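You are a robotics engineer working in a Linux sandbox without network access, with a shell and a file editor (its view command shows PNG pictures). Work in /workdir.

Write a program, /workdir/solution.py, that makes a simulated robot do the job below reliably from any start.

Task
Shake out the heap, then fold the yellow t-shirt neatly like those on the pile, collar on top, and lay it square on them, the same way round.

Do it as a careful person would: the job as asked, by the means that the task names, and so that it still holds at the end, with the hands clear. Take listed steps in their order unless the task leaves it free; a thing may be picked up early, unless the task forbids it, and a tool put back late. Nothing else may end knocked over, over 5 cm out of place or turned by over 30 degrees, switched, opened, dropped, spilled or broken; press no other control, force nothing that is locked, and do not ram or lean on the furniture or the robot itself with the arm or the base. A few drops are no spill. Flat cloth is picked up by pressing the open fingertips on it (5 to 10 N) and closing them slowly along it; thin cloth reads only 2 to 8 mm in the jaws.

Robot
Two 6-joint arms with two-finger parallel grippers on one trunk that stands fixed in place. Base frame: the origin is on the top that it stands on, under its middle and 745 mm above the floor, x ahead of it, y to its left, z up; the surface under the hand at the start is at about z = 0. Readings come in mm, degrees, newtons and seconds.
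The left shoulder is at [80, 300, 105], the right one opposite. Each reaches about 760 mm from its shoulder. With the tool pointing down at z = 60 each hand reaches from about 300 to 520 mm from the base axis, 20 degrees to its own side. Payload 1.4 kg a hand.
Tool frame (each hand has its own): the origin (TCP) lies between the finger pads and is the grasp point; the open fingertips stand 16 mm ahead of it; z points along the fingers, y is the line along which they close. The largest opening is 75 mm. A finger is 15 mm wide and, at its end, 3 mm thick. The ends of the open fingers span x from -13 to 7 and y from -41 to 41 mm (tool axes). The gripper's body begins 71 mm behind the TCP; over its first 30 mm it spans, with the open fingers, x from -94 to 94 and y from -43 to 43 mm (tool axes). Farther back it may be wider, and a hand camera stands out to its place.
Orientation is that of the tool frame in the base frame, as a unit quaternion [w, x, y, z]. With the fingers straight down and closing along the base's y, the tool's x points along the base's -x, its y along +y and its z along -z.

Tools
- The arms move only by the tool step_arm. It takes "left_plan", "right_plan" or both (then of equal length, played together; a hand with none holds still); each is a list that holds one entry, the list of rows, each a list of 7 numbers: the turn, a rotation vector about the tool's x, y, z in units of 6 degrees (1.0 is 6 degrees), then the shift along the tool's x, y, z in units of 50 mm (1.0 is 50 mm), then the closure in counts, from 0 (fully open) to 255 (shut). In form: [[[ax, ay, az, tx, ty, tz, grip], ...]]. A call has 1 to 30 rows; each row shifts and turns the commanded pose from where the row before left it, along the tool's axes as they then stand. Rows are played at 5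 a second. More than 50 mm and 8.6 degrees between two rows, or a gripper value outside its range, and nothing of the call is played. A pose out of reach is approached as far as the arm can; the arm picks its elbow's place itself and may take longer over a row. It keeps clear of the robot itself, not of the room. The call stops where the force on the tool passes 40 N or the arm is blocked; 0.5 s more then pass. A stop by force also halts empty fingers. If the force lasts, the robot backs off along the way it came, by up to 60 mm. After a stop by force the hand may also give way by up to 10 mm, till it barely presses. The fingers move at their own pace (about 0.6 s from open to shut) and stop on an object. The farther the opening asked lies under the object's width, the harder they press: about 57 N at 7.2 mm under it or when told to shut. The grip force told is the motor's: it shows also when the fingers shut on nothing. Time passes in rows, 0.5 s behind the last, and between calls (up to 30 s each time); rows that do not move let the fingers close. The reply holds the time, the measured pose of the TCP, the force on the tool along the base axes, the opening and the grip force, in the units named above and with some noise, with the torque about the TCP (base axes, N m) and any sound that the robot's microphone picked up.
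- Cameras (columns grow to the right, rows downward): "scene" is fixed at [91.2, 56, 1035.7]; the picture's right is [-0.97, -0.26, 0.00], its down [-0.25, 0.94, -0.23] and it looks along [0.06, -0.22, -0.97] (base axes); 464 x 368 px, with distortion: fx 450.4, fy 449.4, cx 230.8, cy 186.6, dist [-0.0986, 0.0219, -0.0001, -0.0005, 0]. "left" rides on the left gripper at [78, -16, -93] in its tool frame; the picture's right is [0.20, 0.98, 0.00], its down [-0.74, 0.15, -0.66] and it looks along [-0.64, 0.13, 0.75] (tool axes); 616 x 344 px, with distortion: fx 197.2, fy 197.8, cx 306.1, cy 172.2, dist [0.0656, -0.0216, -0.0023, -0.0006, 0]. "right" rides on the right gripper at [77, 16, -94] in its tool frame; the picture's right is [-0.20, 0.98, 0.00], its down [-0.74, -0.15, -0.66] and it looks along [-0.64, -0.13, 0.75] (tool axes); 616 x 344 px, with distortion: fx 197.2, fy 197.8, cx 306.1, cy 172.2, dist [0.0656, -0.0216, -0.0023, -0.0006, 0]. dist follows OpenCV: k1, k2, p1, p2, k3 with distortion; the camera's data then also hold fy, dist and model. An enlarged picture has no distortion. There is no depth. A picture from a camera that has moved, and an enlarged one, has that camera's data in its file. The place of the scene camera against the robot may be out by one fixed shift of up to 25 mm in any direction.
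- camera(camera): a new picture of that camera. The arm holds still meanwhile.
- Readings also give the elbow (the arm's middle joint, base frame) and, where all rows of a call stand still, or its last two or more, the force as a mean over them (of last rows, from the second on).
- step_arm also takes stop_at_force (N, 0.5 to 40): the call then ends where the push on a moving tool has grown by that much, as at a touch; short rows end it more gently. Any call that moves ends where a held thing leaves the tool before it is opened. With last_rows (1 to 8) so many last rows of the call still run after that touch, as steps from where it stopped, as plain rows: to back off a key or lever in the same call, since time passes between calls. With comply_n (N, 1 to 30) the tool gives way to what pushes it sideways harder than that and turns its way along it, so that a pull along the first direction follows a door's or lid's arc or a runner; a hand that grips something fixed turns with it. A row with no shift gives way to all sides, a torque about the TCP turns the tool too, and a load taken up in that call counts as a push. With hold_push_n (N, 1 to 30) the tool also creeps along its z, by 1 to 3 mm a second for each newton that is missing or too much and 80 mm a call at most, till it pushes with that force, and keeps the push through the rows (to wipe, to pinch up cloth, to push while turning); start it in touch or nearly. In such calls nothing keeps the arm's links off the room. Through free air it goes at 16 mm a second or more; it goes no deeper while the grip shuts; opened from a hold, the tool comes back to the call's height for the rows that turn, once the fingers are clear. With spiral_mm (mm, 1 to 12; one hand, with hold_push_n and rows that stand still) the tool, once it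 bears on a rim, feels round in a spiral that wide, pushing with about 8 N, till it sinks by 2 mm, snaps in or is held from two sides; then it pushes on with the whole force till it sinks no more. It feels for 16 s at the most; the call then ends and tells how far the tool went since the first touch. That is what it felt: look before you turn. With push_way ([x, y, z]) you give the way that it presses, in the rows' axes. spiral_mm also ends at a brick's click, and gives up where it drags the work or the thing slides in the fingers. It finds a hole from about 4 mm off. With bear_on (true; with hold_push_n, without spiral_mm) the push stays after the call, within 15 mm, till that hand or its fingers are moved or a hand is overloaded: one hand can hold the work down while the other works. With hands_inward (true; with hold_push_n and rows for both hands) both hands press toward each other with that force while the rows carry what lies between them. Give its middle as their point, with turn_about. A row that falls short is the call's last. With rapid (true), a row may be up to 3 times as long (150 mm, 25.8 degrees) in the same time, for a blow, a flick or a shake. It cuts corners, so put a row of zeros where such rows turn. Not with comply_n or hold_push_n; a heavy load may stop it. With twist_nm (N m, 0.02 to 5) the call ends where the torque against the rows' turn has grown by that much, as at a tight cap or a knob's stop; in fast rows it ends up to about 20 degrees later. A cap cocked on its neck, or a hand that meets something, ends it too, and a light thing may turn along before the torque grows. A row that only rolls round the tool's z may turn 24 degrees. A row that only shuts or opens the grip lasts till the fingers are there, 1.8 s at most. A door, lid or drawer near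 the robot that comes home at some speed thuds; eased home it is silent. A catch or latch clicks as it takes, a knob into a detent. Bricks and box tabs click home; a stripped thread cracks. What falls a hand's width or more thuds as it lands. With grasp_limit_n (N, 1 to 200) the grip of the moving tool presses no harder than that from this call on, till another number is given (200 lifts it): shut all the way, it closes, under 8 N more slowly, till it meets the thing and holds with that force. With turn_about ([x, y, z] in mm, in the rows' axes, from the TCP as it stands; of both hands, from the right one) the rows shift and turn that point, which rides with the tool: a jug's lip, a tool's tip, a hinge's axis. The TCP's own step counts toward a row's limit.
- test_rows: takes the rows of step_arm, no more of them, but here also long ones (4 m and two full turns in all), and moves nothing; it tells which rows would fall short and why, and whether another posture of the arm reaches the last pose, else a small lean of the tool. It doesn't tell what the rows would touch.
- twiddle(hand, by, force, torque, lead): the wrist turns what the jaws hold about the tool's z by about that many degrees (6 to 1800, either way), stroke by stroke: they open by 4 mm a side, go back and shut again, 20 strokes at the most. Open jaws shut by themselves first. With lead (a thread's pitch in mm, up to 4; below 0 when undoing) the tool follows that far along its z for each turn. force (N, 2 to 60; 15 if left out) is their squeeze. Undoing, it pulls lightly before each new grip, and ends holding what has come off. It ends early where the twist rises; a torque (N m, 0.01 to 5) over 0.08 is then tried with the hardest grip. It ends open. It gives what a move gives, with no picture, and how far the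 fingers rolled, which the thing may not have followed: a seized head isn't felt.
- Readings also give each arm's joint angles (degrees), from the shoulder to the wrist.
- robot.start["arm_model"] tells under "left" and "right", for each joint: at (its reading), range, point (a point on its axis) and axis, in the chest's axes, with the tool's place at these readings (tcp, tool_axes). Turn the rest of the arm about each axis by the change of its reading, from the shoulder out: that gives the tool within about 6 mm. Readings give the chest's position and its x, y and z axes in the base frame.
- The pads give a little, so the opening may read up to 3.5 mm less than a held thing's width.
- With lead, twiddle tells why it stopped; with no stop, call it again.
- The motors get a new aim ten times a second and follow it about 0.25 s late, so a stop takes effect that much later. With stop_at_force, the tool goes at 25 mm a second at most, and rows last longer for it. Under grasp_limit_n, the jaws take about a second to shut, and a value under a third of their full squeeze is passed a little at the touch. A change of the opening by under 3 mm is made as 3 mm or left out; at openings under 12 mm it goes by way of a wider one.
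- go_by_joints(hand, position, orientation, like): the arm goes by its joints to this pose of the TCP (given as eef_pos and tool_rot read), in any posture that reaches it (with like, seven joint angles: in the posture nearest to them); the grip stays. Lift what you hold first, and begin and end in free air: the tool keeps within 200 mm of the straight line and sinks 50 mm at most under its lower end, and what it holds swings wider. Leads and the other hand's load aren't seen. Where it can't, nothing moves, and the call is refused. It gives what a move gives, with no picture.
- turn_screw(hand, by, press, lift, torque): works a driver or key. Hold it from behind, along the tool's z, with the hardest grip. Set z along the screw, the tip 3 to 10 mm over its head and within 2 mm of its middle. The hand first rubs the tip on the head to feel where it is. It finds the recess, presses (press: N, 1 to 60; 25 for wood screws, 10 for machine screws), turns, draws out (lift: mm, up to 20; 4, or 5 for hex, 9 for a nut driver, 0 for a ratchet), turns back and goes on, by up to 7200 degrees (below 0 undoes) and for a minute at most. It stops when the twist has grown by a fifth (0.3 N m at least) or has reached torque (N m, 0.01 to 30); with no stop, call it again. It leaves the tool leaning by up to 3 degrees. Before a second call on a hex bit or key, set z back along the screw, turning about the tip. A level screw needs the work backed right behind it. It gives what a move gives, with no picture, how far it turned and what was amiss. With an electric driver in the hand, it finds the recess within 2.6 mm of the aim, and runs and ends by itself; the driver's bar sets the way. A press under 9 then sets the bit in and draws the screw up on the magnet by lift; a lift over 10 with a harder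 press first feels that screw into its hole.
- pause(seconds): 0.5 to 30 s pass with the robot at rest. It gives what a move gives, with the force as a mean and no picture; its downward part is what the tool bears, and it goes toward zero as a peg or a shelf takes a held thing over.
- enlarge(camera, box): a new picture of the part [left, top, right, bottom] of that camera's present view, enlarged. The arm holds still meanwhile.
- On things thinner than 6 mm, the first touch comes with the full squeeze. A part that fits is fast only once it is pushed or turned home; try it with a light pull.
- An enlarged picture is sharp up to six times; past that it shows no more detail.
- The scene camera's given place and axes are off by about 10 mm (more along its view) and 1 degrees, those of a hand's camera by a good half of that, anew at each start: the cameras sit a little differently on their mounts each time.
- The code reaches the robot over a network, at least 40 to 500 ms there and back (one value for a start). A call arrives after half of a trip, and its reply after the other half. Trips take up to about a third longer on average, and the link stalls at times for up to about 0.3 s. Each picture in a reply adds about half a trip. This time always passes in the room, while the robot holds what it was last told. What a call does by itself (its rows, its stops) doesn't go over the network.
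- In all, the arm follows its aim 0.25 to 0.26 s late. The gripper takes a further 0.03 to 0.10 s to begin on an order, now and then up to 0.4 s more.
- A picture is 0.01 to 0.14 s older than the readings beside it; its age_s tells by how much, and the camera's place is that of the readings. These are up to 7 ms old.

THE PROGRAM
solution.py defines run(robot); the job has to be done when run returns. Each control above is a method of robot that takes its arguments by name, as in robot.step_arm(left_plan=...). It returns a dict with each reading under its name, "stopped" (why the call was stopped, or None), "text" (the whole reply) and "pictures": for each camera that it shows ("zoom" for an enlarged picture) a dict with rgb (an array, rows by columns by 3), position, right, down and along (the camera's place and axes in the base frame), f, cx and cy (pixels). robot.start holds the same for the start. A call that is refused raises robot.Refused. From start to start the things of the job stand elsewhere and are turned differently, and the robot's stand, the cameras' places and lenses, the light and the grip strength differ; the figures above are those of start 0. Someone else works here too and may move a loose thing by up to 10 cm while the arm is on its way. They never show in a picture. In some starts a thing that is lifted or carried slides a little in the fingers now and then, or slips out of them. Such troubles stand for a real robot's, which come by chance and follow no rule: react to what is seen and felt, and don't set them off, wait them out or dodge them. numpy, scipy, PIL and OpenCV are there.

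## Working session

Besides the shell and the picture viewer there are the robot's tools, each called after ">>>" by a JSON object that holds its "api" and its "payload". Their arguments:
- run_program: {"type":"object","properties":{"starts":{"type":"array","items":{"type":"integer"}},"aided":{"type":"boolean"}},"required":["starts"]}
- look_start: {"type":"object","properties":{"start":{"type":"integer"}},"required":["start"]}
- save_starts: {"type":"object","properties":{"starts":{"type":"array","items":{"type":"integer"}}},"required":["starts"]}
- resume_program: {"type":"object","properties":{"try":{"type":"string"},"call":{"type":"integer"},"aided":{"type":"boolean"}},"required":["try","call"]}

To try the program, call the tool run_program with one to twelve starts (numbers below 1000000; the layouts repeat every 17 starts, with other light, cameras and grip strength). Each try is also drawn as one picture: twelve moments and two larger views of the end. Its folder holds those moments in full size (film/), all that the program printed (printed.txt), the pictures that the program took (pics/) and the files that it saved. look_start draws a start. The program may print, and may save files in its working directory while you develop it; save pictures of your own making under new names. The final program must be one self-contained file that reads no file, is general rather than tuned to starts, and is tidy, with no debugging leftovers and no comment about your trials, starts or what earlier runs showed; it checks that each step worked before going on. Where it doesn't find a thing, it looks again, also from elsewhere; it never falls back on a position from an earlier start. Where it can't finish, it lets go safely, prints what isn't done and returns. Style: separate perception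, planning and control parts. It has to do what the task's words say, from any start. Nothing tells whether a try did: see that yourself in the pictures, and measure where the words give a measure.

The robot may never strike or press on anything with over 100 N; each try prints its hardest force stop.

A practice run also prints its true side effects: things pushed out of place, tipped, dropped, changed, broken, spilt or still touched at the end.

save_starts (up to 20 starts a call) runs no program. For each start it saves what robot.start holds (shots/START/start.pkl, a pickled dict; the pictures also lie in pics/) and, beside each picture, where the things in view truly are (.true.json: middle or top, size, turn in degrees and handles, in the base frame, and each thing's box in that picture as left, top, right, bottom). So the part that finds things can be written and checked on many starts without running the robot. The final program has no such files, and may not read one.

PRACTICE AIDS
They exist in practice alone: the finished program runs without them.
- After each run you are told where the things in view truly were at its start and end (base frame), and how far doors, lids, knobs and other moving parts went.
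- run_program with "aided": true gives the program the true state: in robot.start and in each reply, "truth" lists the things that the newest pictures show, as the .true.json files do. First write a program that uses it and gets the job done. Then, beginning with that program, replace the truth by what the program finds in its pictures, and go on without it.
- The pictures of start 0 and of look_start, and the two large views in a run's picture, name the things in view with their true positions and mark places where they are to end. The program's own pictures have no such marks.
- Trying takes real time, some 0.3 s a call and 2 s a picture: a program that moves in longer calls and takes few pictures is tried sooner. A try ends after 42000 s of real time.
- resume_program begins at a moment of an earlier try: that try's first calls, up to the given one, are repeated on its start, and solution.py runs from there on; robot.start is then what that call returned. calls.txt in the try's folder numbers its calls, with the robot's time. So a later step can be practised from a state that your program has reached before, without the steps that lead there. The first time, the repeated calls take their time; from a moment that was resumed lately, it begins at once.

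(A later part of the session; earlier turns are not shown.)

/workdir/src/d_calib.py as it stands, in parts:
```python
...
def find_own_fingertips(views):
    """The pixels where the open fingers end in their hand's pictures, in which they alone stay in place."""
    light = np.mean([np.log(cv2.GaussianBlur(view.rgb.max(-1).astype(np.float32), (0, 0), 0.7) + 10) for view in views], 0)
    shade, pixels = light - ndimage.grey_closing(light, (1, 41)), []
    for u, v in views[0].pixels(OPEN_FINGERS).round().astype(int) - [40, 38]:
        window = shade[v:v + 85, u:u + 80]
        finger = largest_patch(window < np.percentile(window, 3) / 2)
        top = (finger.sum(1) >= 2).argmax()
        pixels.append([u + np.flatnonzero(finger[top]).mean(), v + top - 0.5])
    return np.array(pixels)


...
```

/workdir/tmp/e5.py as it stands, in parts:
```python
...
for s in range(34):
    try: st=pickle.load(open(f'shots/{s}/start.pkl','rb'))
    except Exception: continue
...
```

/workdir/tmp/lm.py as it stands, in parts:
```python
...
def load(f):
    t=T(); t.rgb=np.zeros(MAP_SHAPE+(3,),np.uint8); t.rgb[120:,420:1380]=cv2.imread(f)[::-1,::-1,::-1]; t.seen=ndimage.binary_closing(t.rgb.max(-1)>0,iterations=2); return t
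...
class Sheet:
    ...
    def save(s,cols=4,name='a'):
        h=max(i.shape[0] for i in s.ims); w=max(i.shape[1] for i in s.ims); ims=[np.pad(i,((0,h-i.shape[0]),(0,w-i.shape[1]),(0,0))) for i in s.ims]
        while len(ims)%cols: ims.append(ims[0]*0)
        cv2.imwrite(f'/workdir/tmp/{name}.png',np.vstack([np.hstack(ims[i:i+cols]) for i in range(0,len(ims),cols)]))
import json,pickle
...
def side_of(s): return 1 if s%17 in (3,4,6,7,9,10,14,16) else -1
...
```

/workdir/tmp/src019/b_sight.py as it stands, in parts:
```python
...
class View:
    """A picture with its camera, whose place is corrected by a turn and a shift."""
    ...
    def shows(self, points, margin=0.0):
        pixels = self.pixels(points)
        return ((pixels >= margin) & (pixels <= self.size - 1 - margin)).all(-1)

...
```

```bash
cd /workdir; python - <<'E'
import sys,os; sys.path.insert(0,'/workdir/tmp')
from lm import *
rows={}
for s in sorted(int(d) for d in os.listdir('shots')):
    v=View(pickle.load(open(f'shots/{s}/start.pkl','rb'))['pictures']['scene']); xs=np.arange(200,800,5.)
    far=[int(xs[v.shows(np.c_[xs,0*xs+y,0*xs])].max(initial=0)) for y in (-250,-100,0,100,250)]
    rows.setdefault(s%17,[]).append(f'{s}:{v.position.astype(int).tolist()} {far}')
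for k,r in sorted(rows.items()): print('RL'[side_of(k)>0],' '.join(r).replace(', ',','))
E
```

```text
R 0:[91,56,1035] [780,720,680,640,580] 17:[137,150,1033] [720,695,680,665,0]
R 1:[-15,65,973] [795,795,795,795,795] 18:[239,44,1035] [710,750,780,695,270]
R 2:[179,-302,997] [685,730,755,790,795] 19:[124,70,1042] [720,695,675,660,635]
L 3:[281,-6,1004] [345,500,605,710,750] 20:[236,-22,1002] [360,610,785,765,685]
L 4:[187,-91,990] [0,700,690,680,670] 21:[0,-19,957] [795,795,795,795,795]
R 5:[261,69,984] [795,795,795,795,795] 22:[195,-143,977] [795,795,795,795,795]
L 6:[445,100,1004] [795,795,795,670,430] 23:[288,128,1008] [715,790,795,795,740]
L 7:[393,-145,1001] [315,560,730,795,765] 24:[432,-186,989] [300,530,685,795,770]
R 8:[448,207,999] [745,775,640,510,320] 25:[180,-66,1030] [700,720,730,745,445]
L 9:[71,-144,957] [795,795,795,750,670] 26:[184,41,1005] [210,565,765,725,670]
L 10:[361,90,1029] [440,485,510,540,590] 27:[252,126,1024] [510,535,550,570,595]
R 11:[66,85,1030] [795,745,695,640,570] 28:[206,57,1055] [685,730,755,785,340]
R 12:[127,63,957] [795,795,795,795,795] 29:[326,-54,949] [665,795,795,795,795] 2001:[-62,-10,927] [690,690,690,695,700]
R 13:[218,-127,1029] [620,580,550,525,490] 30:[126,-156,1011] [760,685,635,585,515]
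L 14:[231,-89,990] [260,650,735,705,665] 31:[69,144,976] [795,795,795,795,795] 1000:[268,151,1000] [795,795,795,795,795] 30002:[-10,-55,947] [795,795,795,795,795]
R 15:[149,105,966] [780,795,795,795,795] 32:[274,124,962] [735,795,795,795,650]
L 16:[552,136,974] [795,795,685,570,405] 33:[57,-40,973] [770,795,795,795,770]
```

```bash
cd /workdir && ls && ls src tmp | head -150 && wc -l src/*.py
```

```text
pics
runs
shots
solution.py
src
start0
tmp
src:
__pycache__
a_head.py
b_sight.py
c_reach.py
ctl0.py
d_calib.py
dev.py
e_arms.py
f_station.py
g_shirt.py
h_moves.py
i_plans.py
j_job.py
kin.py
x_ops.py

tmp:
__pycache__
a.png
b.png
body.pkl
c1.py
c10.py
c11.py
c12.py
c13.py
c14.py
c15.py
c16.py
c17.py
c18.py
c2.py
c3.pkl
c3.py
c4.py
c5.py
c6.py
c7.py
c8.py
c9.py
d1.py
d2.py
d3.py
d4.py
d5.py
d6.py
d7.py
d8.py
d9.py
dev_err.py
dry.sh
e1.py
e10.py
e11.py
e12.py
e13.py
e14.py
e14_1.pkl
e14_10.pkl
e14_11.pkl
e14_12.pkl
e14_13.pkl
e14_14.pkl
e14_15.pkl
e14_3.pkl
e14_7.pkl
e14_8.pkl
e14_9.pkl
e15.py
e16.py
e17.py
e18.py
e2.py
e3.py
e4.py
e5.py
e6.py
e7.py
e8.py
e9.py
ed.py
err.txt
f_start0
f_start1
f_start10
f_start11
f_start12
f_start13
f_start14
f_start15
f_start16
f_start2
f_start20
f_start21
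f_start22
f_start23
f_start27
f_start3
f_start31
f_start33
f_start4
f_start5
f_start6
f_start7
f_start8
f_start9
fake.py
g.py
gaps.py
geo.py
h2.py
hm.py
k.py
last.py
lm.py
m.py
maps.py
mont.py
o1.txt
o2.txt
old
p1.py
pin.py
pr.py
sol013.py
sol019.py
src017
src018
src019
sum.sh
why.py
   56 src/a_head.py
  155 src/b_sight.py
  320 src/c_reach.py
   41 src/ctl0.py
  148 src/d_calib.py
   73 src/dev.py
  113 src/e_arms.py
  153 src/f_station.py
   91 src/g_shirt.py
  160 src/h_moves.py
  326 src/i_plans.py
  111 src/j_job.py
   30 src/kin.py
   38 src/x_ops.py
 1815 total
```

```bash
cd /workdir && cat src/a_head.py src/b_sight.py src/g_shirt.py
```

```text
"""Shake out a heaped t-shirt, fold it, and lay it on the pile of folded shirts.

Lengths are in mm and angles in degrees, in the robot's base frame.
"""
import contextlib
import itertools
import re
from typing import NamedTuple

import cv2
import numpy as np
from scipy import ndimage
from scipy.optimize import least_squares
from scipy.spatial.distance import cdist
from scipy.spatial.transform import Rotation

SIDE = {"left": 1.0, "right": -1.0}
OTHER = {"left": "right", "right": "left"}


class Setback(Exception):
    """A step did not have the effect that it should have had."""


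class NoWay(Setback):
    """A step was not begun, because the arms cannot make it."""


class Missed(Setback):
    """The fingers came up empty, and the cloth lies as before."""


class Bumped(Setback):
    """A move was stopped by force."""


def unit(v):
    v = np.asarray(v, float)
    return v / max(np.linalg.norm(v), 1e-9)


def direction(angle):
    return np.array([np.cos(np.radians(angle)), np.sin(np.radians(angle))])


def bearing(v):
    return float(np.degrees(np.arctan2(v[1], v[0])))


def wrap(angle, period=360.0):
    return (angle + period / 2) % period - period / 2


def turned(points, angle):
    c, s = direction(angle)
    return np.asarray(points, float) @ np.array([[c, s], [-s, c]])
from a_head import *
# =============================================================================
# Perception: cameras and the map of the table
# =============================================================================


class View:
    """A picture with its camera, whose place is corrected by a turn and a shift."""

    def __init__(self, picture, turn=np.eye(3), shift=np.zeros(3)):
        self.rgb = np.ascontiguousarray(picture["rgb"])
        self.position = turn @ picture["position"] + shift
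        self.axes = np.array([picture["right"], picture["down"], picture["along"]]) @ turn.T
        self.focal = np.array([picture["f"], picture.get("fy", picture["f"])])
        self.centre = np.array([picture["cx"], picture["cy"]])
        self.dist = np.array(picture.get("dist", np.zeros(5)), float)
        self.size = np.array(self.rgb.shape[1::-1])

    def pixels(self, points):
        """Where points show in the picture; those that the camera cannot see lie far outside it."""
        x, y, z = np.moveaxis((np.asarray(points) - self.position) @ self.axes.T, -1, 0)
        x, y = x / np.maximum(z, 1.0), y / np.maximum(z, 1.0)
        k1, k2, p1, p2, k3 = self.dist
        r2 = x * x + y * y
        scale = 1 + r2 * (k1 + r2 * (k2 + r2 * k3))
        bent = np.stack([x * scale + 2 * p1 * x * y + p2 * (r2 + 2 * x * x),
                         y * scale + 2 * p2 * x * y + p1 * (r2 + 2 * y * y)], -1)
        return np.where(((r2 < 3.2) & (z > 1))[..., None], bent * self.focal + self.centre, -1000.0)

    def shows(self, points, margin=0.0):
        pixels = self.pixels(points)
        return ((pixels >= margin) & (pixels <= self.size - 1 - margin)).all(-1)

    def rays(self, pixels):
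        flat = (np.asarray(pixels, float).reshape(-1, 1, 2) - self.centre) / self.focal
        flat = cv2.undistortPoints(flat, np.eye(3), self.dist).reshape(-1, 2)
        return flat @ self.axes[:2] + self.axes[2]

    def on_level(self, pixels, z=0.0):
        rays = self.rays(pixels)
        return self.position + rays * (z - self.position[2]) / np.minimum(rays[:, 2:], -1e-3)

    def sample(self, points, image=None):
        pixels = self.pixels(points).astype(np.float32)
        return cv2.remap(self.rgb if image is None else image, pixels, None, cv2.INTER_LINEAR,
                         borderMode=cv2.BORDER_REPLICATE)


def hue_mask(rgb, hues, saturation, value=45):
    h, s, v = np.moveaxis(cv2.cvtColor(rgb.astype(np.float32), cv2.COLOR_RGB2HSV), -1, 0)
    return ((h - hues[0]) % 360 < (hues[1] - hues[0]) % 360) & (s > saturation) & (v > value)


def yellow(rgb):
    """The yellow cloth; the hue that parts it from wood follows the picture's colour cast."""
    plain = rgb[hue_mask(rgb, (38, 72), 0.47) & (rgb.max(-1) < 252)]
    hue = np.median(cv2.cvtColor(plain[None].astype(np.float32), cv2.COLOR_RGB2HSV)[0, :, 0]) if len(plain) else 47.0
    return hue_mask(rgb, (hue - 7, 80), 0.27)


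def pink(rgb):
    red, green, blue = np.moveaxis(rgb / np.maximum(rgb.max(-1, keepdims=True), 1).astype(np.float32), -1, 0)
    return (red + blue - 2 * green > np.interp(rgb.max(-1), [60, 110, 250], [0.6, 0.2, 0.08])) & (blue > green - 0.02)


MAP_ORIGIN, MAP_SHAPE = np.array([-140.0, -900.0]), (840, 1800)


def map_points(z):
    x, y = np.indices(MAP_SHAPE, dtype=np.float32) + MAP_ORIGIN[:, None, None].astype(np.float32)
    return np.stack([x, y, np.full_like(x, z)], -1)


def lookup(image, points):
    """The values of a map of the table at these points."""
    cells = np.clip(np.round(np.asarray(points)[..., :2] - MAP_ORIGIN), 0, np.subtract(MAP_SHAPE, 1)).astype(int)
    return image[cells[..., 0], cells[..., 1]]


def disk(radius):
    return cv2.getStructuringElement(cv2.MORPH_ELLIPSE, (2 * radius + 1, 2 * radius + 1))


def largest_patch(mask):
    labels, count = ndimage.label(mask)
    return labels == np.bincount(labels.ravel())[1:].argmax() + 1 if count else np.zeros(mask.shape, bool)


def depth_within(mask):
    return cv2.distanceTransform(mask.astype(np.uint8), cv2.DIST_L2, 5)


class TableMap:
    """The table from above, one cell a mm, put together from views; later views cover earlier ones."""

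    def __init__(self, views, z=4.0):
        points = map_points(z)
        self.rgb, self.seen = np.zeros(MAP_SHAPE + (3,), np.uint8), np.zeros(MAP_SHAPE, bool)
        for view in views:
            rows, columns = np.nonzero(view.shows(points[::12, ::12], -12))
            if len(rows):
                part = np.s_[12 * rows.min():12 * rows.max() + 12, 12 * columns.min():12 * columns.max() + 12]
                shown = view.shows(points[part], 1)
                self.rgb[part][shown], self.seen[part][shown] = view.sample(points[part])[shown], True


class Patch:
    """The largest patch of a mask on the map: its outline, and how far inside it each cell lies."""

    def __init__(self, mask, seen, name):
        mask = largest_patch(cv2.morphologyEx((mask & seen).astype(np.uint8), cv2.MORPH_CLOSE, disk(2)))
        if mask.sum() < 1500:
            raise Setback(f"the {name} is not in view")
        contour = max(cv2.findContours(mask.astype(np.uint8), cv2.RETR_EXTERNAL, cv2.CHAIN_APPROX_NONE)[0], key=len)
        self.mask = cv2.fillPoly(np.zeros(MAP_SHAPE, np.uint8), [contour], 1) > 0
        self.seen = depth_within(seen) > 4
        self.outline = contour[:, 0, ::-1] + MAP_ORIGIN
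        self.area = float(self.mask.sum())
        self.centre = np.argwhere(self.mask).mean(0) + MAP_ORIGIN
        self.inside = depth_within(self.mask) - depth_within(~self.mask)

    def tips(self, radius):
        """Corners of the outline as (point, outward direction, share of their surroundings that is covered)."""
        around = np.argwhere(disk(radius))[::3] - radius
        covered = lookup(self.mask, self.outline[:, None] + around)
        share = ndimage.gaussian_filter1d(covered.mean(1), 2, mode="wrap")
        hidden = ndimage.maximum_filter1d(~lookup(self.seen, self.outline), radius, mode="wrap")
        sharpest = np.flatnonzero((share == ndimage.minimum_filter1d(share, 45, mode="wrap")) & (share < 0.44) & ~hidden)
        return [(self.outline[k], -unit(around[covered[k]].mean(0)), share[k]) for k in sorted(sharpest, key=share.item)]

    def edge(self, point, outward, breadth=6.0, reach=60.0):
        """Where the outline lies farthest out near a point; the point itself if that is out of view."""
        along, across = turned(self.outline - point, -bearing(outward)).T
        near = np.flatnonzero((abs(along) < reach) & (abs(across) < breadth))
        if not len(near):
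            return point
        found = self.outline[near[along[near] > along[near].max() - 3]].mean(0)
        return found if lookup(self.seen, found) else point


def without_specks(mask):
    return cv2.morphologyEx(mask.astype(np.uint8), cv2.MORPH_OPEN, disk(2)) > 0


class Cloth(Patch):
    """A shirt of the given colour on the map, and the middle of its flower print if that shows."""

    def __init__(self, table, colour=yellow):
        self.rgb = table.rgb  # DEV
        smooth = cv2.GaussianBlur(table.rgb, (0, 0), 1.0)
        fabric = without_specks(colour(smooth))
        petals = without_specks(hue_mask(smooth, (205, 265), 0.33, 60)) & (depth_within(~fabric) < 45)
        super().__init__(fabric | petals, table.seen, colour.__name__ + " shirt")
        petals = np.argwhere(largest_patch(without_specks(hue_mask(smooth, (200, 262), 0.2, 60)) & self.mask))
        self.flower = petals.mean(0) + MAP_ORIGIN if len(petals) > 1500 else None
from b_sight import *
# =============================================================================
# Perception: the shirt's shape
# =============================================================================
# Points of a shirt are (u, v): u runs from the hem to the collar, v across from the middle.

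LENGTH, HALF_WIDTH = 437.0, 159.0
HALF_OUTLINE = np.array([(0, HALF_WIDTH), (257, HALF_WIDTH), (255, 201), (333, 243), (392, 139), (426, 61), (LENGTH, 50),
                         (426, 28), (423, 0)])
FLOWER = np.array([299.0, 0.0])
SIDE_FOLD, CROSS_FOLD, SHOULDER, PILE_TOP = 94.0, 210.0, 420.0, 50.0
FOLDED_MIDDLE, FOLDED_SIZE = np.array([(CROSS_FOLD + LENGTH) / 2, 0.0]), np.array([LENGTH - CROSS_FOLD, 2 * SIDE_FOLD])


class Frame:
    """A place and a heading on the table."""

    def __init__(self, point, heading, local=(0.0, 0.0)):
        self.origin, self.heading = point - turned(local, heading), float(heading)

    def place(self, points):
        return self.origin + turned(points, self.heading)

    def local(self, points):
        return turned(np.asarray(points) - self.origin, -self.heading)

    def way(self, local):
        return unit(turned(local, self.heading))


def pattern(sides=(), start=0.0, end=LENGTH):
    """Points round a shirt whose `sides` (1, -1) are folded in, and of which u = `start` to `end` is left."""
    mask = np.zeros((500, 460), np.uint8)
    cv2.fillPoly(mask, [(np.vstack([HALF_OUTLINE, HALF_OUTLINE[::-1] * [1, -1]]) + [10, 250]).astype(np.int32)], 1)
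    mask[:, :int(start) + 10] = mask[:, int(end) + 11:] = 0
    for side in sides:
        mask[(np.arange(500) - 250) * side > SIDE_FOLD] = 0
    return cv2.findContours(mask, cv2.RETR_EXTERNAL, cv2.CHAIN_APPROX_NONE)[0][0][::8, 0] - [10.0, 250.0]


FOLDED = pattern((1, -1), CROSS_FOLD)


def match(patch, points, guess, shift=80, turn=25, pivot=None):
    """The frame near `guess` that lays a pattern's points on the outline, and the share of them that lie on it."""
    middle = points.mean(0) if pivot is None else pivot
    steps = np.arange(-shift, shift + 1, 10.0)
    places = guess.place(middle) + np.stack(np.meshgrid(steps, steps), -1).reshape(-1, 2)
    trials = []
    for heading in guess.heading + np.arange(-turn, turn + 1, 5.0):
        laid = places[:, None] + turned(points - middle, heading)
        score = np.where(lookup(patch.seen, laid), np.exp(-(lookup(patch.inside, laid) / 12)**2), 0.5).mean(1)
        trials.append((score.max(), *places[score.argmax()], heading))

    def misses(values):
        cells = Frame(values[:2], values[2], middle).place(shown) - MAP_ORIGIN
        return ndimage.map_coordinates(patch.inside, cells.T, float, order=1, mode="nearest")

    values = np.array(max(trials)[1:])
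    shown = points[lookup(patch.seen, Frame(values[:2], values[2], middle).place(points))]
    if len(shown) < len(points) / 4:
        return guess, 0.0
    values = least_squares(misses, values, loss="cauchy", f_scale=6.0, x_scale=[3.0, 3.0, 1.0]).x
    return Frame(values[:2], wrap(values[2]), middle), float((abs(misses(values)) < 10).mean())


def flat_edge(cloth, frame):
    """Points on the outline of the shirt's lower part, which lies flat, and the outward directions there."""
    outline = ndimage.gaussian_filter1d(cloth.outline, 2, axis=0, mode="wrap")
    (u, v), chosen = frame.local(outline).T, ndimage.minimum_filter1d(lookup(cloth.seen, outline), 20, mode="wrap")
    hem, flank = (abs(u) < 15) & (abs(v) < HALF_WIDTH - 15), (abs(abs(v) - HALF_WIDTH) < 12) & (u > 15) & (u < 160)
    chosen = np.flatnonzero(chosen & (hem | flank))[::6]
    outward = turned(np.where(hem[:, None], [-1, 0], np.sign(v)[:, None] * [0, 1]), frame.heading)
    return np.pad(outline[chosen], ((0, 0), (0, 1)), constant_values=3.0), np.pad(outward[chosen], ((0, 0), (0, 1)))


def pink_patch(view, z=PILE_TOP):
    """The area and the middle of the pink patch, taken to lie at height z."""
    try:
        top = Cloth(TableMap([view], z), pink)
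    except Setback:
        return 0.0, None
    return top.area, top.centre


def find_pile(view, colour=pink, z=PILE_TOP):
    """The frame of the top shirt on the pile, found by its print and its outline, and how well it fits."""
    top = Cloth(TableMap([view], z - 4), colour)
    if top.flower is None:
        raise Setback("the print on the pile does not show")
    return match(top, FOLDED, Frame(top.flower, 0.0, FLOWER), 10, 180, FLOWER)
```

```bash
cd /workdir && cat src/c_reach.py
```

```text
from g_shirt import *
# =============================================================================
# Planning: the arms' reach and paths
# =============================================================================
# A pose is (x, y, z, spin, lean_x, lean_y): the tool points down, is spun about the
# vertical, and is then leant so that the fingers point towards (lean_x, lean_y).

UPPER_ARM, FOREARM, FOREARM_OFFSET, WRIST_LINK = 264.0, 245.0, 60.0, 74.0
TOOL_LENGTH, TOOL_OFFSET, FINGERTIP = 166.3, 44.0, 16.0
SHOULDER_HEIGHT, SHOULDER_OFFSET = 105.0, 20.0
JOINT_LIMITS = np.array([[-140.0, -60.0, 0.0, -85.5, -78.0, -115.0], [140.0, 115.0, 170.0, 85.5, 78.0, 115.0]])
UP = np.array([0.0, 0.0, 1.0, 0.0, 0.0, 0.0])
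LEAN_STEP = 6.0
LEANS = np.stack(np.meshgrid(*[np.arange(-120.0, 121.0, LEAN_STEP)] * 2, indexing="ij"), -1)


def foot(hand):
    return np.array([60.0, 300.0 * SIDE[hand]])


def pose(xy, z, spin, tilt=0.0):
    """A pose whose fingers close along a level line, tilted about that line."""
    return np.array([xy[0], xy[1], z, spin, *(tilt * direction(spin))])


def tool_axes(poses):
    poses = np.asarray(poses, float)
    flat = poses.reshape(-1, 6)
    spin = np.radians(flat[:, 3])
    down = np.zeros((len(flat), 3, 3))
    down[:, 0, 0], down[:, 1, 0] = -np.cos(spin), -np.sin(spin)
    down[:, 0, 1], down[:, 1, 1] = -np.sin(spin), np.cos(spin)
    down[:, 2, 2] = -1.0
    lean = Rotation.from_rotvec(np.c_[flat[:, 5], -flat[:, 4], np.zeros(len(flat))], degrees=True)
    return (lean.as_matrix() @ down).reshape(poses.shape[:-1] + (3, 3))


def on_tips(poses):
    """The poses moved back so that the fingertips, not the TCP, are at their points."""
    poses = np.array(poses, float)
    axes = tool_axes(poses)
    poses[..., :3] -= FINGERTIP * axes[..., 2]
    poses[..., 2] += 5.5 * abs(axes[..., 2, 0])
    return poses


def tips_of(poses):
    return poses[..., :3] + FINGERTIP * tool_axes(poses)[..., 2]


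def pose_from_axes(position, axes, near_spin):
    lean = unit(axes[:2, 2]) * np.degrees(np.arccos(np.clip(-axes[2, 2], -1, 1)))
    down = Rotation.from_rotvec([-lean[1], lean[0], 0.0], degrees=True).as_matrix() @ axes
    return np.array([*position, near_spin + wrap(bearing(-down[:2, 0]) - near_spin), *lean])


def dot(a, b):
    return np.einsum("...i,...i", a, b)


def arm_plane(swing):
    """The level directions along and across the arm, and a function for the directions in its plane."""
    out = np.stack([np.cos(swing), np.sin(swing), np.zeros_like(swing)], -1)
    across = np.stack([-out[..., 1], out[..., 0], out[..., 2]], -1)
    return out, across, lambda angle: np.sin(angle)[..., None] * out + np.cos(angle)[..., None] * UP[:3]


def joint_angles(hand, tcp, axes):
    """Inverse kinematics: the six joint angles in radians, and the room left to full stretch and to the arm's axis."""
    x, y, z = axes[..., 0], axes[..., 1], axes[..., 2]
    rel = tcp - TOOL_OFFSET * x - TOOL_LENGTH * z - [*foot(hand), SHOULDER_HEIGHT]
    swing = np.arctan2(rel[..., 1], rel[..., 0])
    out, across, ray = arm_plane(swing)
    pitch = np.arctan2(-z[..., 2], dot(z, out))
    radius = np.hypot(rel[..., 0], rel[..., 1])
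    r, h = radius - SHOULDER_OFFSET - WRIST_LINK * np.cos(pitch), rel[..., 2] + WRIST_LINK * np.sin(pitch)
    span, fore = np.hypot(r, h), np.hypot(FOREARM, FOREARM_OFFSET)
    bend = np.arccos(np.clip((span**2 - UPPER_ARM**2 - fore**2) / (2 * UPPER_ARM * fore), -1, 1))
    shoulder = np.arctan2(r, h) - np.arctan2(fore * np.sin(bend), UPPER_ARM + fore * np.cos(bend))
    elbow = bend + np.arctan2(FOREARM_OFFSET, FOREARM)
    back = ray(pitch)
    angles = [swing, shoulder, elbow, pitch - shoulder - elbow + np.pi / 2, np.arcsin(np.clip(dot(z, across), -1, 1)),
              np.arctan2(dot(y, back), -dot(x, back))]
    return np.stack(angles, -1), np.minimum((UPPER_ARM + fore - 5 - span) / 2, (radius - 70) / 4)


def linkage(hand, angles):
    """Forward kinematics: the TCP, the tool's axes, and the centres of balls that cover the arm."""
    swing, shoulder, elbow, nod, yaw, roll = np.moveaxis(angles, -1, 0)
    out, across, ray = arm_plane(swing)
    base = np.array([*foot(hand), SHOULDER_HEIGHT])
    joint = base + SHOULDER_OFFSET * out + UPPER_ARM * ray(shoulder)
    along, ahead, back = ray(shoulder + elbow), ray(shoulder + elbow + nod), ray(shoulder + elbow + nod - np.pi / 2)
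    bar = joint + FOREARM_OFFSET * ray(shoulder + elbow - np.pi / 2)
    wrist = bar + FOREARM * along + WRIST_LINK * ahead
    yaw, roll = yaw[..., None], roll[..., None]
    z, aside = np.cos(yaw) * ahead + np.sin(yaw) * across, np.cos(yaw) * across - np.sin(yaw) * ahead
    x, y = np.sin(roll) * aside - np.cos(roll) * back, np.cos(roll) * aside + np.sin(roll) * back
    tcp = wrist + TOOL_OFFSET * x + TOOL_LENGTH * z
    balls = [joint, bar + 54 * along, bar + 140 * along, bar + FOREARM * along, wrist + 65 * back, wrist,
             tcp - TOOL_OFFSET * x - 100 * z, tcp + 78 * x - 16 * SIDE[hand] * y - 93 * z, tcp - 20 * x - 45 * z,
             (base + joint) / 2]
    return tcp, np.stack([x, y, z], -1), np.stack(balls, -2)


def offset_tool(hand, tcp, axes, offsets):
    """Where the tool is when each joint is turned on by its offset."""
    angles = joint_angles(hand, tcp, axes)[0]
    moved, turned_axes, _ = linkage(hand, angles + offsets)
    return tcp + moved - linkage(hand, angles)[0], turned_axes


BALL_RADII = np.array([57.0, 50.0, 42.0, 48.0, 44.0, 40.0, 58.0, 30.0, 38.0, 48.0])
ARM_GAP = 22.0
HAND_BALLS, HAND_RADII, CAMERA_BALL = slice(6, 9), np.array([60.0, 30.0, 55.0]), 7


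def resample(path, ticks):
    return np.stack([np.interp(ticks, np.arange(len(path)), column) for column in path.T], 1)


class Cell:
    """The space that the arms keep to: off the wall ahead, the mast, and the wall and shelf at the sides."""
    FRONT, BACK, FLANK = 630.0, -170.0, 425.0
    EAVES, HEADROOM = 188.0, np.array([400.0, 388.0, 378.0, 372.0, 362.0, 362.0, 345.0, 380.0, 365.0, 400.0])

    def __init__(self):
        self.open_side, self.pile = 0.0, None
        self.offsets = {hand: np.zeros(6) for hand in SIDE}

    def clearance(self, hand, balls):
        x, y, z = balls[..., 0], balls[..., 1], balls[..., 2]
        aside = np.where(y * self.open_side > 0, 0.0, abs(y)) + BALL_RADII
        room = np.minimum.reduce([
            self.FRONT - x - BALL_RADII, x - BALL_RADII - self.BACK, self.FLANK - aside,
            np.maximum(self.EAVES - aside, self.HEADROOM - z), np.hypot(x, y) - BALL_RADII - 35.0, z - BALL_RADII + 8.0])
        if self.pile:
            beside = np.maximum(abs(self.pile.local(balls[..., :2]) - FOLDED_MIDDLE) - FOLDED_SIZE / 2, 0)
            room = np.minimum(room, np.hypot(np.linalg.norm(beside, axis=-1), np.maximum(z - PILE_TOP, 0)) - BALL_RADII + 4.0)
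        grip = balls[..., HAND_BALLS, :]
        x, y, z = grip[..., 0], grip[..., 1], grip[..., 2]
        base = np.array([*foot(hand), 105.0])
        upper = balls[..., :1, :] - base
        share = np.clip(((grip - base) * upper).sum(-1) / (upper**2).sum(-1), 0, 1)
        beyond_plate = np.maximum(abs(np.stack([x, abs(y), z], -1) - [60.0, 300.0, 0.0]) - [36.0, 100.0, 20.0], 0)
        own = np.minimum.reduce([
            np.linalg.norm(grip - base - share[..., None] * upper, axis=-1) - 72.0,
            np.hypot(np.hypot(x - 60.0, abs(y) - 300.0), np.maximum(z - 105.0, 0)) - 76.0,
            np.linalg.norm(beyond_plate, axis=-1) - 38.0,
            np.hypot(np.maximum(np.hypot(x, y) - 55.0, 0), np.maximum(z - 30.0, 0)) - 35.0]) - HAND_RADII
        return np.minimum(room.min(-1), own.min(-1))

    def strain(self, hand, poses, other=None):
        """0 where a pose is comfortable, 1 at the edge of what is allowed, and more beyond it."""
        angles, room = joint_angles(hand, poses[..., :3], tool_axes(poses))
        motors = np.degrees(angles - self.offsets[hand])
        room = np.minimum(room, np.minimum(motors - JOINT_LIMITS[0], JOINT_LIMITS[1] - motors).min(-1))
        balls = linkage(hand, angles)[2]
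        gap = self.clearance(hand, balls)
        if other is not None:
            centres, radii = other
            square = ((balls**2).sum(-1)[..., None] + (centres**2).sum(-1)[..., None, :]
                      - 2 * balls @ np.swapaxes(centres, -1, -2))
            between = np.sqrt(np.maximum(square, 0)) - BALL_RADII[:, None] - radii
            gap = np.minimum(gap, between.min((-1, -2)) - ARM_GAP)
        return np.maximum(np.maximum(1 - room / 5.0, 1 - gap / 10.0), 0.0)

    @staticmethod
    def obstacle(hand, poses):
        return linkage(hand, joint_angles(hand, poses[..., :3], tool_axes(poses))[0])[2], BALL_RADII

    def choices(self, hand, tip, spin, slack=(0, 0), cants=(0.0,), lean=(0.0, 0.0), sweep=0.0):
        """Poses with the fingertips at a point that can also be moved by `sweep` along the line of closing.

        Gives pairs of poses, before and after that, and their costs, cheapest first. A cant raises one of the fingers.
        """
        heading = bearing(tip[:2] - foot(hand))
        spins, tilt, cant = np.reshape(np.meshgrid(spin + np.arange(min(slack), max(slack) + 1, 9), range(-52, 45, 8), cants), (3, -1))
        leans = tilt * direction(spins) + cant * direction(spins + 90)
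        poses = on_tips(np.c_[np.tile(tip, (len(spins), 1)), spins, leans.T])
        pairs = np.stack([poses, poses + np.pad(sweep * direction(spins + 90).T, ((0, 0), (0, 4))) - 4 * UP], 1)
        strain = self.strain(hand, pairs).max(1)
        cost = (4 * strain**2 + 1.5 * np.minimum(self.strain(hand, pairs[:, 1] + 70 * UP), 1) + ((spins - spin) / 27)**2
                + ((poses[:, 4:] - lean)**2).sum(1) / 40**2 + ((spins - heading) / 110)**2)
        order = [k for k in np.argsort(cost) if strain[k] < 0.85 and abs(spins[k] - heading) < 160]
        return pairs[order], cost[order]

    def gaps(self, lefts, rights):
        """The gap between the arms for each pose of the left hand with each pose of the right one."""
        others = self.obstacle("right", rights)[0].reshape(-1, 3)
        return np.array([(cdist(balls, others).reshape(len(balls), len(rights), -1) - BALL_RADII[:, None, None] - BALL_RADII)
                         .min((0, 2)) for balls in self.obstacle("left", lefts)[0]])

    def matches(self, choices, now):
        """Ways to pick one pose for each hand with the arms clear of each other, as (cost, poses), cheapest first."""
        both = {hand: choices.get(hand, (np.tile(now[hand], (1, 2, 1)), np.zeros(1))) for hand in SIDE}
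        (lefts, left_cost), (rights, right_cost) = both.values()
        if not len(lefts) or not len(rights):
            return []
        gap = np.minimum(*(self.gaps(lefts[:, k], rights[:, k]) for k in (0, 1)))
        cost = np.where(gap > ARM_GAP + 3, left_cost[:, None] + right_cost + np.maximum(2.5 - gap / 20, 0), np.inf)
        best = zip(*np.unravel_index(np.argsort(cost, axis=None)[:40], cost.shape))
        return [(cost[i, j], {hand: both[hand][0][k, 0] for hand, k in zip(SIDE, (i, j)) if hand in choices})
                for i, j in best if np.isfinite(cost[i, j])]

    def lean_path(self, hand, path, firm, other):
        """Leans the tool along a path as little as is needed; `firm` marks poses to be kept as they are."""
        if self.strain(hand, path, other).max() < 0.7:
            return path
        shape = LEANS.shape[:2]
        effort = (LEANS**2).sum(-1) / 900.0
        steps = [(i, j) for i in (-1, 0, 1) for j in (-1, 0, 1)]
        pinned = np.flatnonzero(firm)
        total, trace = np.zeros(shape), []
        for k, p in enumerate(path):
            trial = np.broadcast_to(p, shape + (6,)).copy()
            trial[..., 4:] += LEANS
            usable = abs(LEANS).max(-1) <= LEAN_STEP * abs(pinned - k).min()
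            usable &= (np.linalg.norm(trial[..., 4:], axis=-1) < 112) & (trial[..., 4:] @ unit(p[:2] - foot(hand)) > -45)
            usable |= effort == 0
            strain = self.strain(hand, trial[usable], (other[0][k], other[1]))
            cost = np.full(shape, 1e9)
            cost[usable] = effort[usable] + 10 * strain**2 + 300 * np.maximum(strain - 0.8, 0)
            padded = np.pad(total, 1, constant_values=1e12)
            options = np.stack([padded[1 + i:1 + i + shape[0], 1 + j:1 + j + shape[1]] + 1.0 * (i * i + j * j)
                                for i, j in steps])
            trace.append(options.argmin(0))
            total = cost + options.min(0)
        node, leans = np.unravel_index(total.argmin(), shape), []
        for came in trace[::-1]:
            leans.append(LEANS[node])
            node = tuple(np.add(node, steps[came[node]]))
        rough, smooth = path.copy(), path.copy()
        rough[:, 4:] += leans[::-1]
        smooth[:, 4:] += ndimage.gaussian_filter1d(np.array(leans[::-1]), 1.2, axis=0, mode="nearest")
        fine = (self.strain(hand, smooth, other) < np.maximum(self.strain(hand, rough, other), 0.8)) & ~firm
        return np.where(fine[:, None], smooth, rough)

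    def worst_strain(self, now, paths):
        """The highest strain on the paths, not counting a strain that they start with and ease."""
        worst = 0.0
        for hand, path in paths.items():
            strain = self.strain(hand, path, self.obstacle(OTHER[hand], paths.get(OTHER[hand], now[OTHER[hand]])))
            eased = np.flatnonzero(strain <= 0.9)
            worst = max(worst, strain[eased[0] if len(eased) else -1:].max(), 2 * (strain.max() - max(strain[0], 0.5)))
        return worst

    def plan(self, now, keys, firm_keys=(), step=16.0):
        """Fine paths through each moving hand's key poses, where the keys lie on them, and their worst strain."""
        keys = {hand: np.vstack([now[hand], *way]) for hand, way in keys.items()}
        counts = np.ceil(np.maximum(spacing(keys, step, step / 2), 1e-3))
        marks = np.r_[0, np.cumsum(counts)].astype(int)
        ticks = np.arange(marks[-1] + 1)
        firm = np.isin(ticks, [0, *marks[1:][list(firm_keys)]])
        paths = {hand: np.tile(now[hand], (len(ticks), 1)) for hand in SIDE}
        for hand, way in keys.items():
            paths[hand] = resample(way, np.interp(ticks, marks, np.arange(len(marks))))
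        order = sorted(keys, key=lambda hand: SIDE[hand] * self.open_side)
        for hand in order:
            other = paths[OTHER[hand]]
            first_of_two = len(order) == 2 and hand == order[0]
            obstacle = (other[:, None, :3], np.array([55.0])) if first_of_two else self.obstacle(OTHER[hand], other)
            paths[hand] = self.lean_path(hand, paths[hand], firm, obstacle)
        if len(order) == 2 and self.worst_strain(now, paths) > 1.0:
            for hand in order:
                paths[hand] = self.lean_path(hand, paths[hand], firm, self.obstacle(OTHER[hand], paths[OTHER[hand]]))
        paths = {hand: paths[hand] for hand in keys}
        return paths, marks, self.worst_strain(now, paths)

    def rows(self, now, keys, firm_keys, pace, turn_pace):
        """Clear paths with one pose a row, or None. `pace` is in mm a row: one value, or one for each key."""
        for step in (16.0, 7.0):
            paths, marks, strain = self.plan(now, keys, firm_keys, step)
            if strain <= 1.0:
                break
        else:
            return None
        for slowing in (1.0, 0.6, 0.35):
            ticks = [0.0]
            for first, last, speed in zip(marks, marks[1:], np.broadcast_to(pace, len(marks) - 1)):
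                part = {hand: path[first:last + 1] for hand, path in paths.items()}
                length = np.r_[0, np.cumsum(spacing(part, speed, turn_pace) + 1e-9)] / slowing
                ticks += list(first + np.interp(np.linspace(0, length[-1], max(int(length[-1] + 0.95), 1) + 1)[1:],
                                                length, np.arange(len(length))))
            coarse = {hand: resample(path, ticks) for hand, path in paths.items()}
            between = {hand: resample(path, np.arange(0, len(path) - 0.9, 0.25)) for hand, path in coarse.items()}
            if self.worst_strain(now, between) <= 1.1:
                return coarse
        return paths

    def hop(self, now, targets, height, detour):
        keys = {}
        for hand, target in targets.items():
            first, last = (p + max(height - p[2], 0.0) * UP for p in (now[hand], target))
            middle = (first + last) / 2
            middle[:2] += detour * ([420.0, 130.0 * SIDE[hand]] - middle[:2])
            keys[hand] = [first, middle, last, target]
        fresh = [k for k in range(4) if k == 3 or (detour or k != 1) and any(
            abs(way[k] - (way[3] if k else now[hand])).max() > 1 for hand, way in keys.items())]
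        return self.rows(now, {hand: [way[k] for k in fresh] for hand, way in keys.items()}, [-1], 85.0, 20.0)

    def route(self, now, targets, height):
        """Legs that bring empty hands to their targets, together or one after the other, or None."""
        for level, detour in ((height, 0.0), (0.7 * height, 0.0), (height, 1.0), (0.7 * height, 0.7), (0.0, 0.0), (0.0, 0.7)):
            paths = self.hop(now, targets, level, detour)
            if paths is not None:
                return [paths]
        for hand in targets if len(targets) == 2 else ():
            first = self.route(now, {hand: targets[hand]}, height)
            second = first and self.route({**now, hand: targets[hand]}, {OTHER[hand]: targets[OTHER[hand]]}, height)
            if second:
                return first + second
        return None


def spacing(paths, pace, turn_pace):
    """How many rows each step of these simultaneous paths takes."""
    steps = np.array([np.diff(path, axis=0) for path in paths.values()])
    return np.maximum(np.linalg.norm(steps[..., :3], axis=-1) / pace,
                      np.linalg.norm(steps[..., 3:], axis=-1) / turn_pace).max(0)
```

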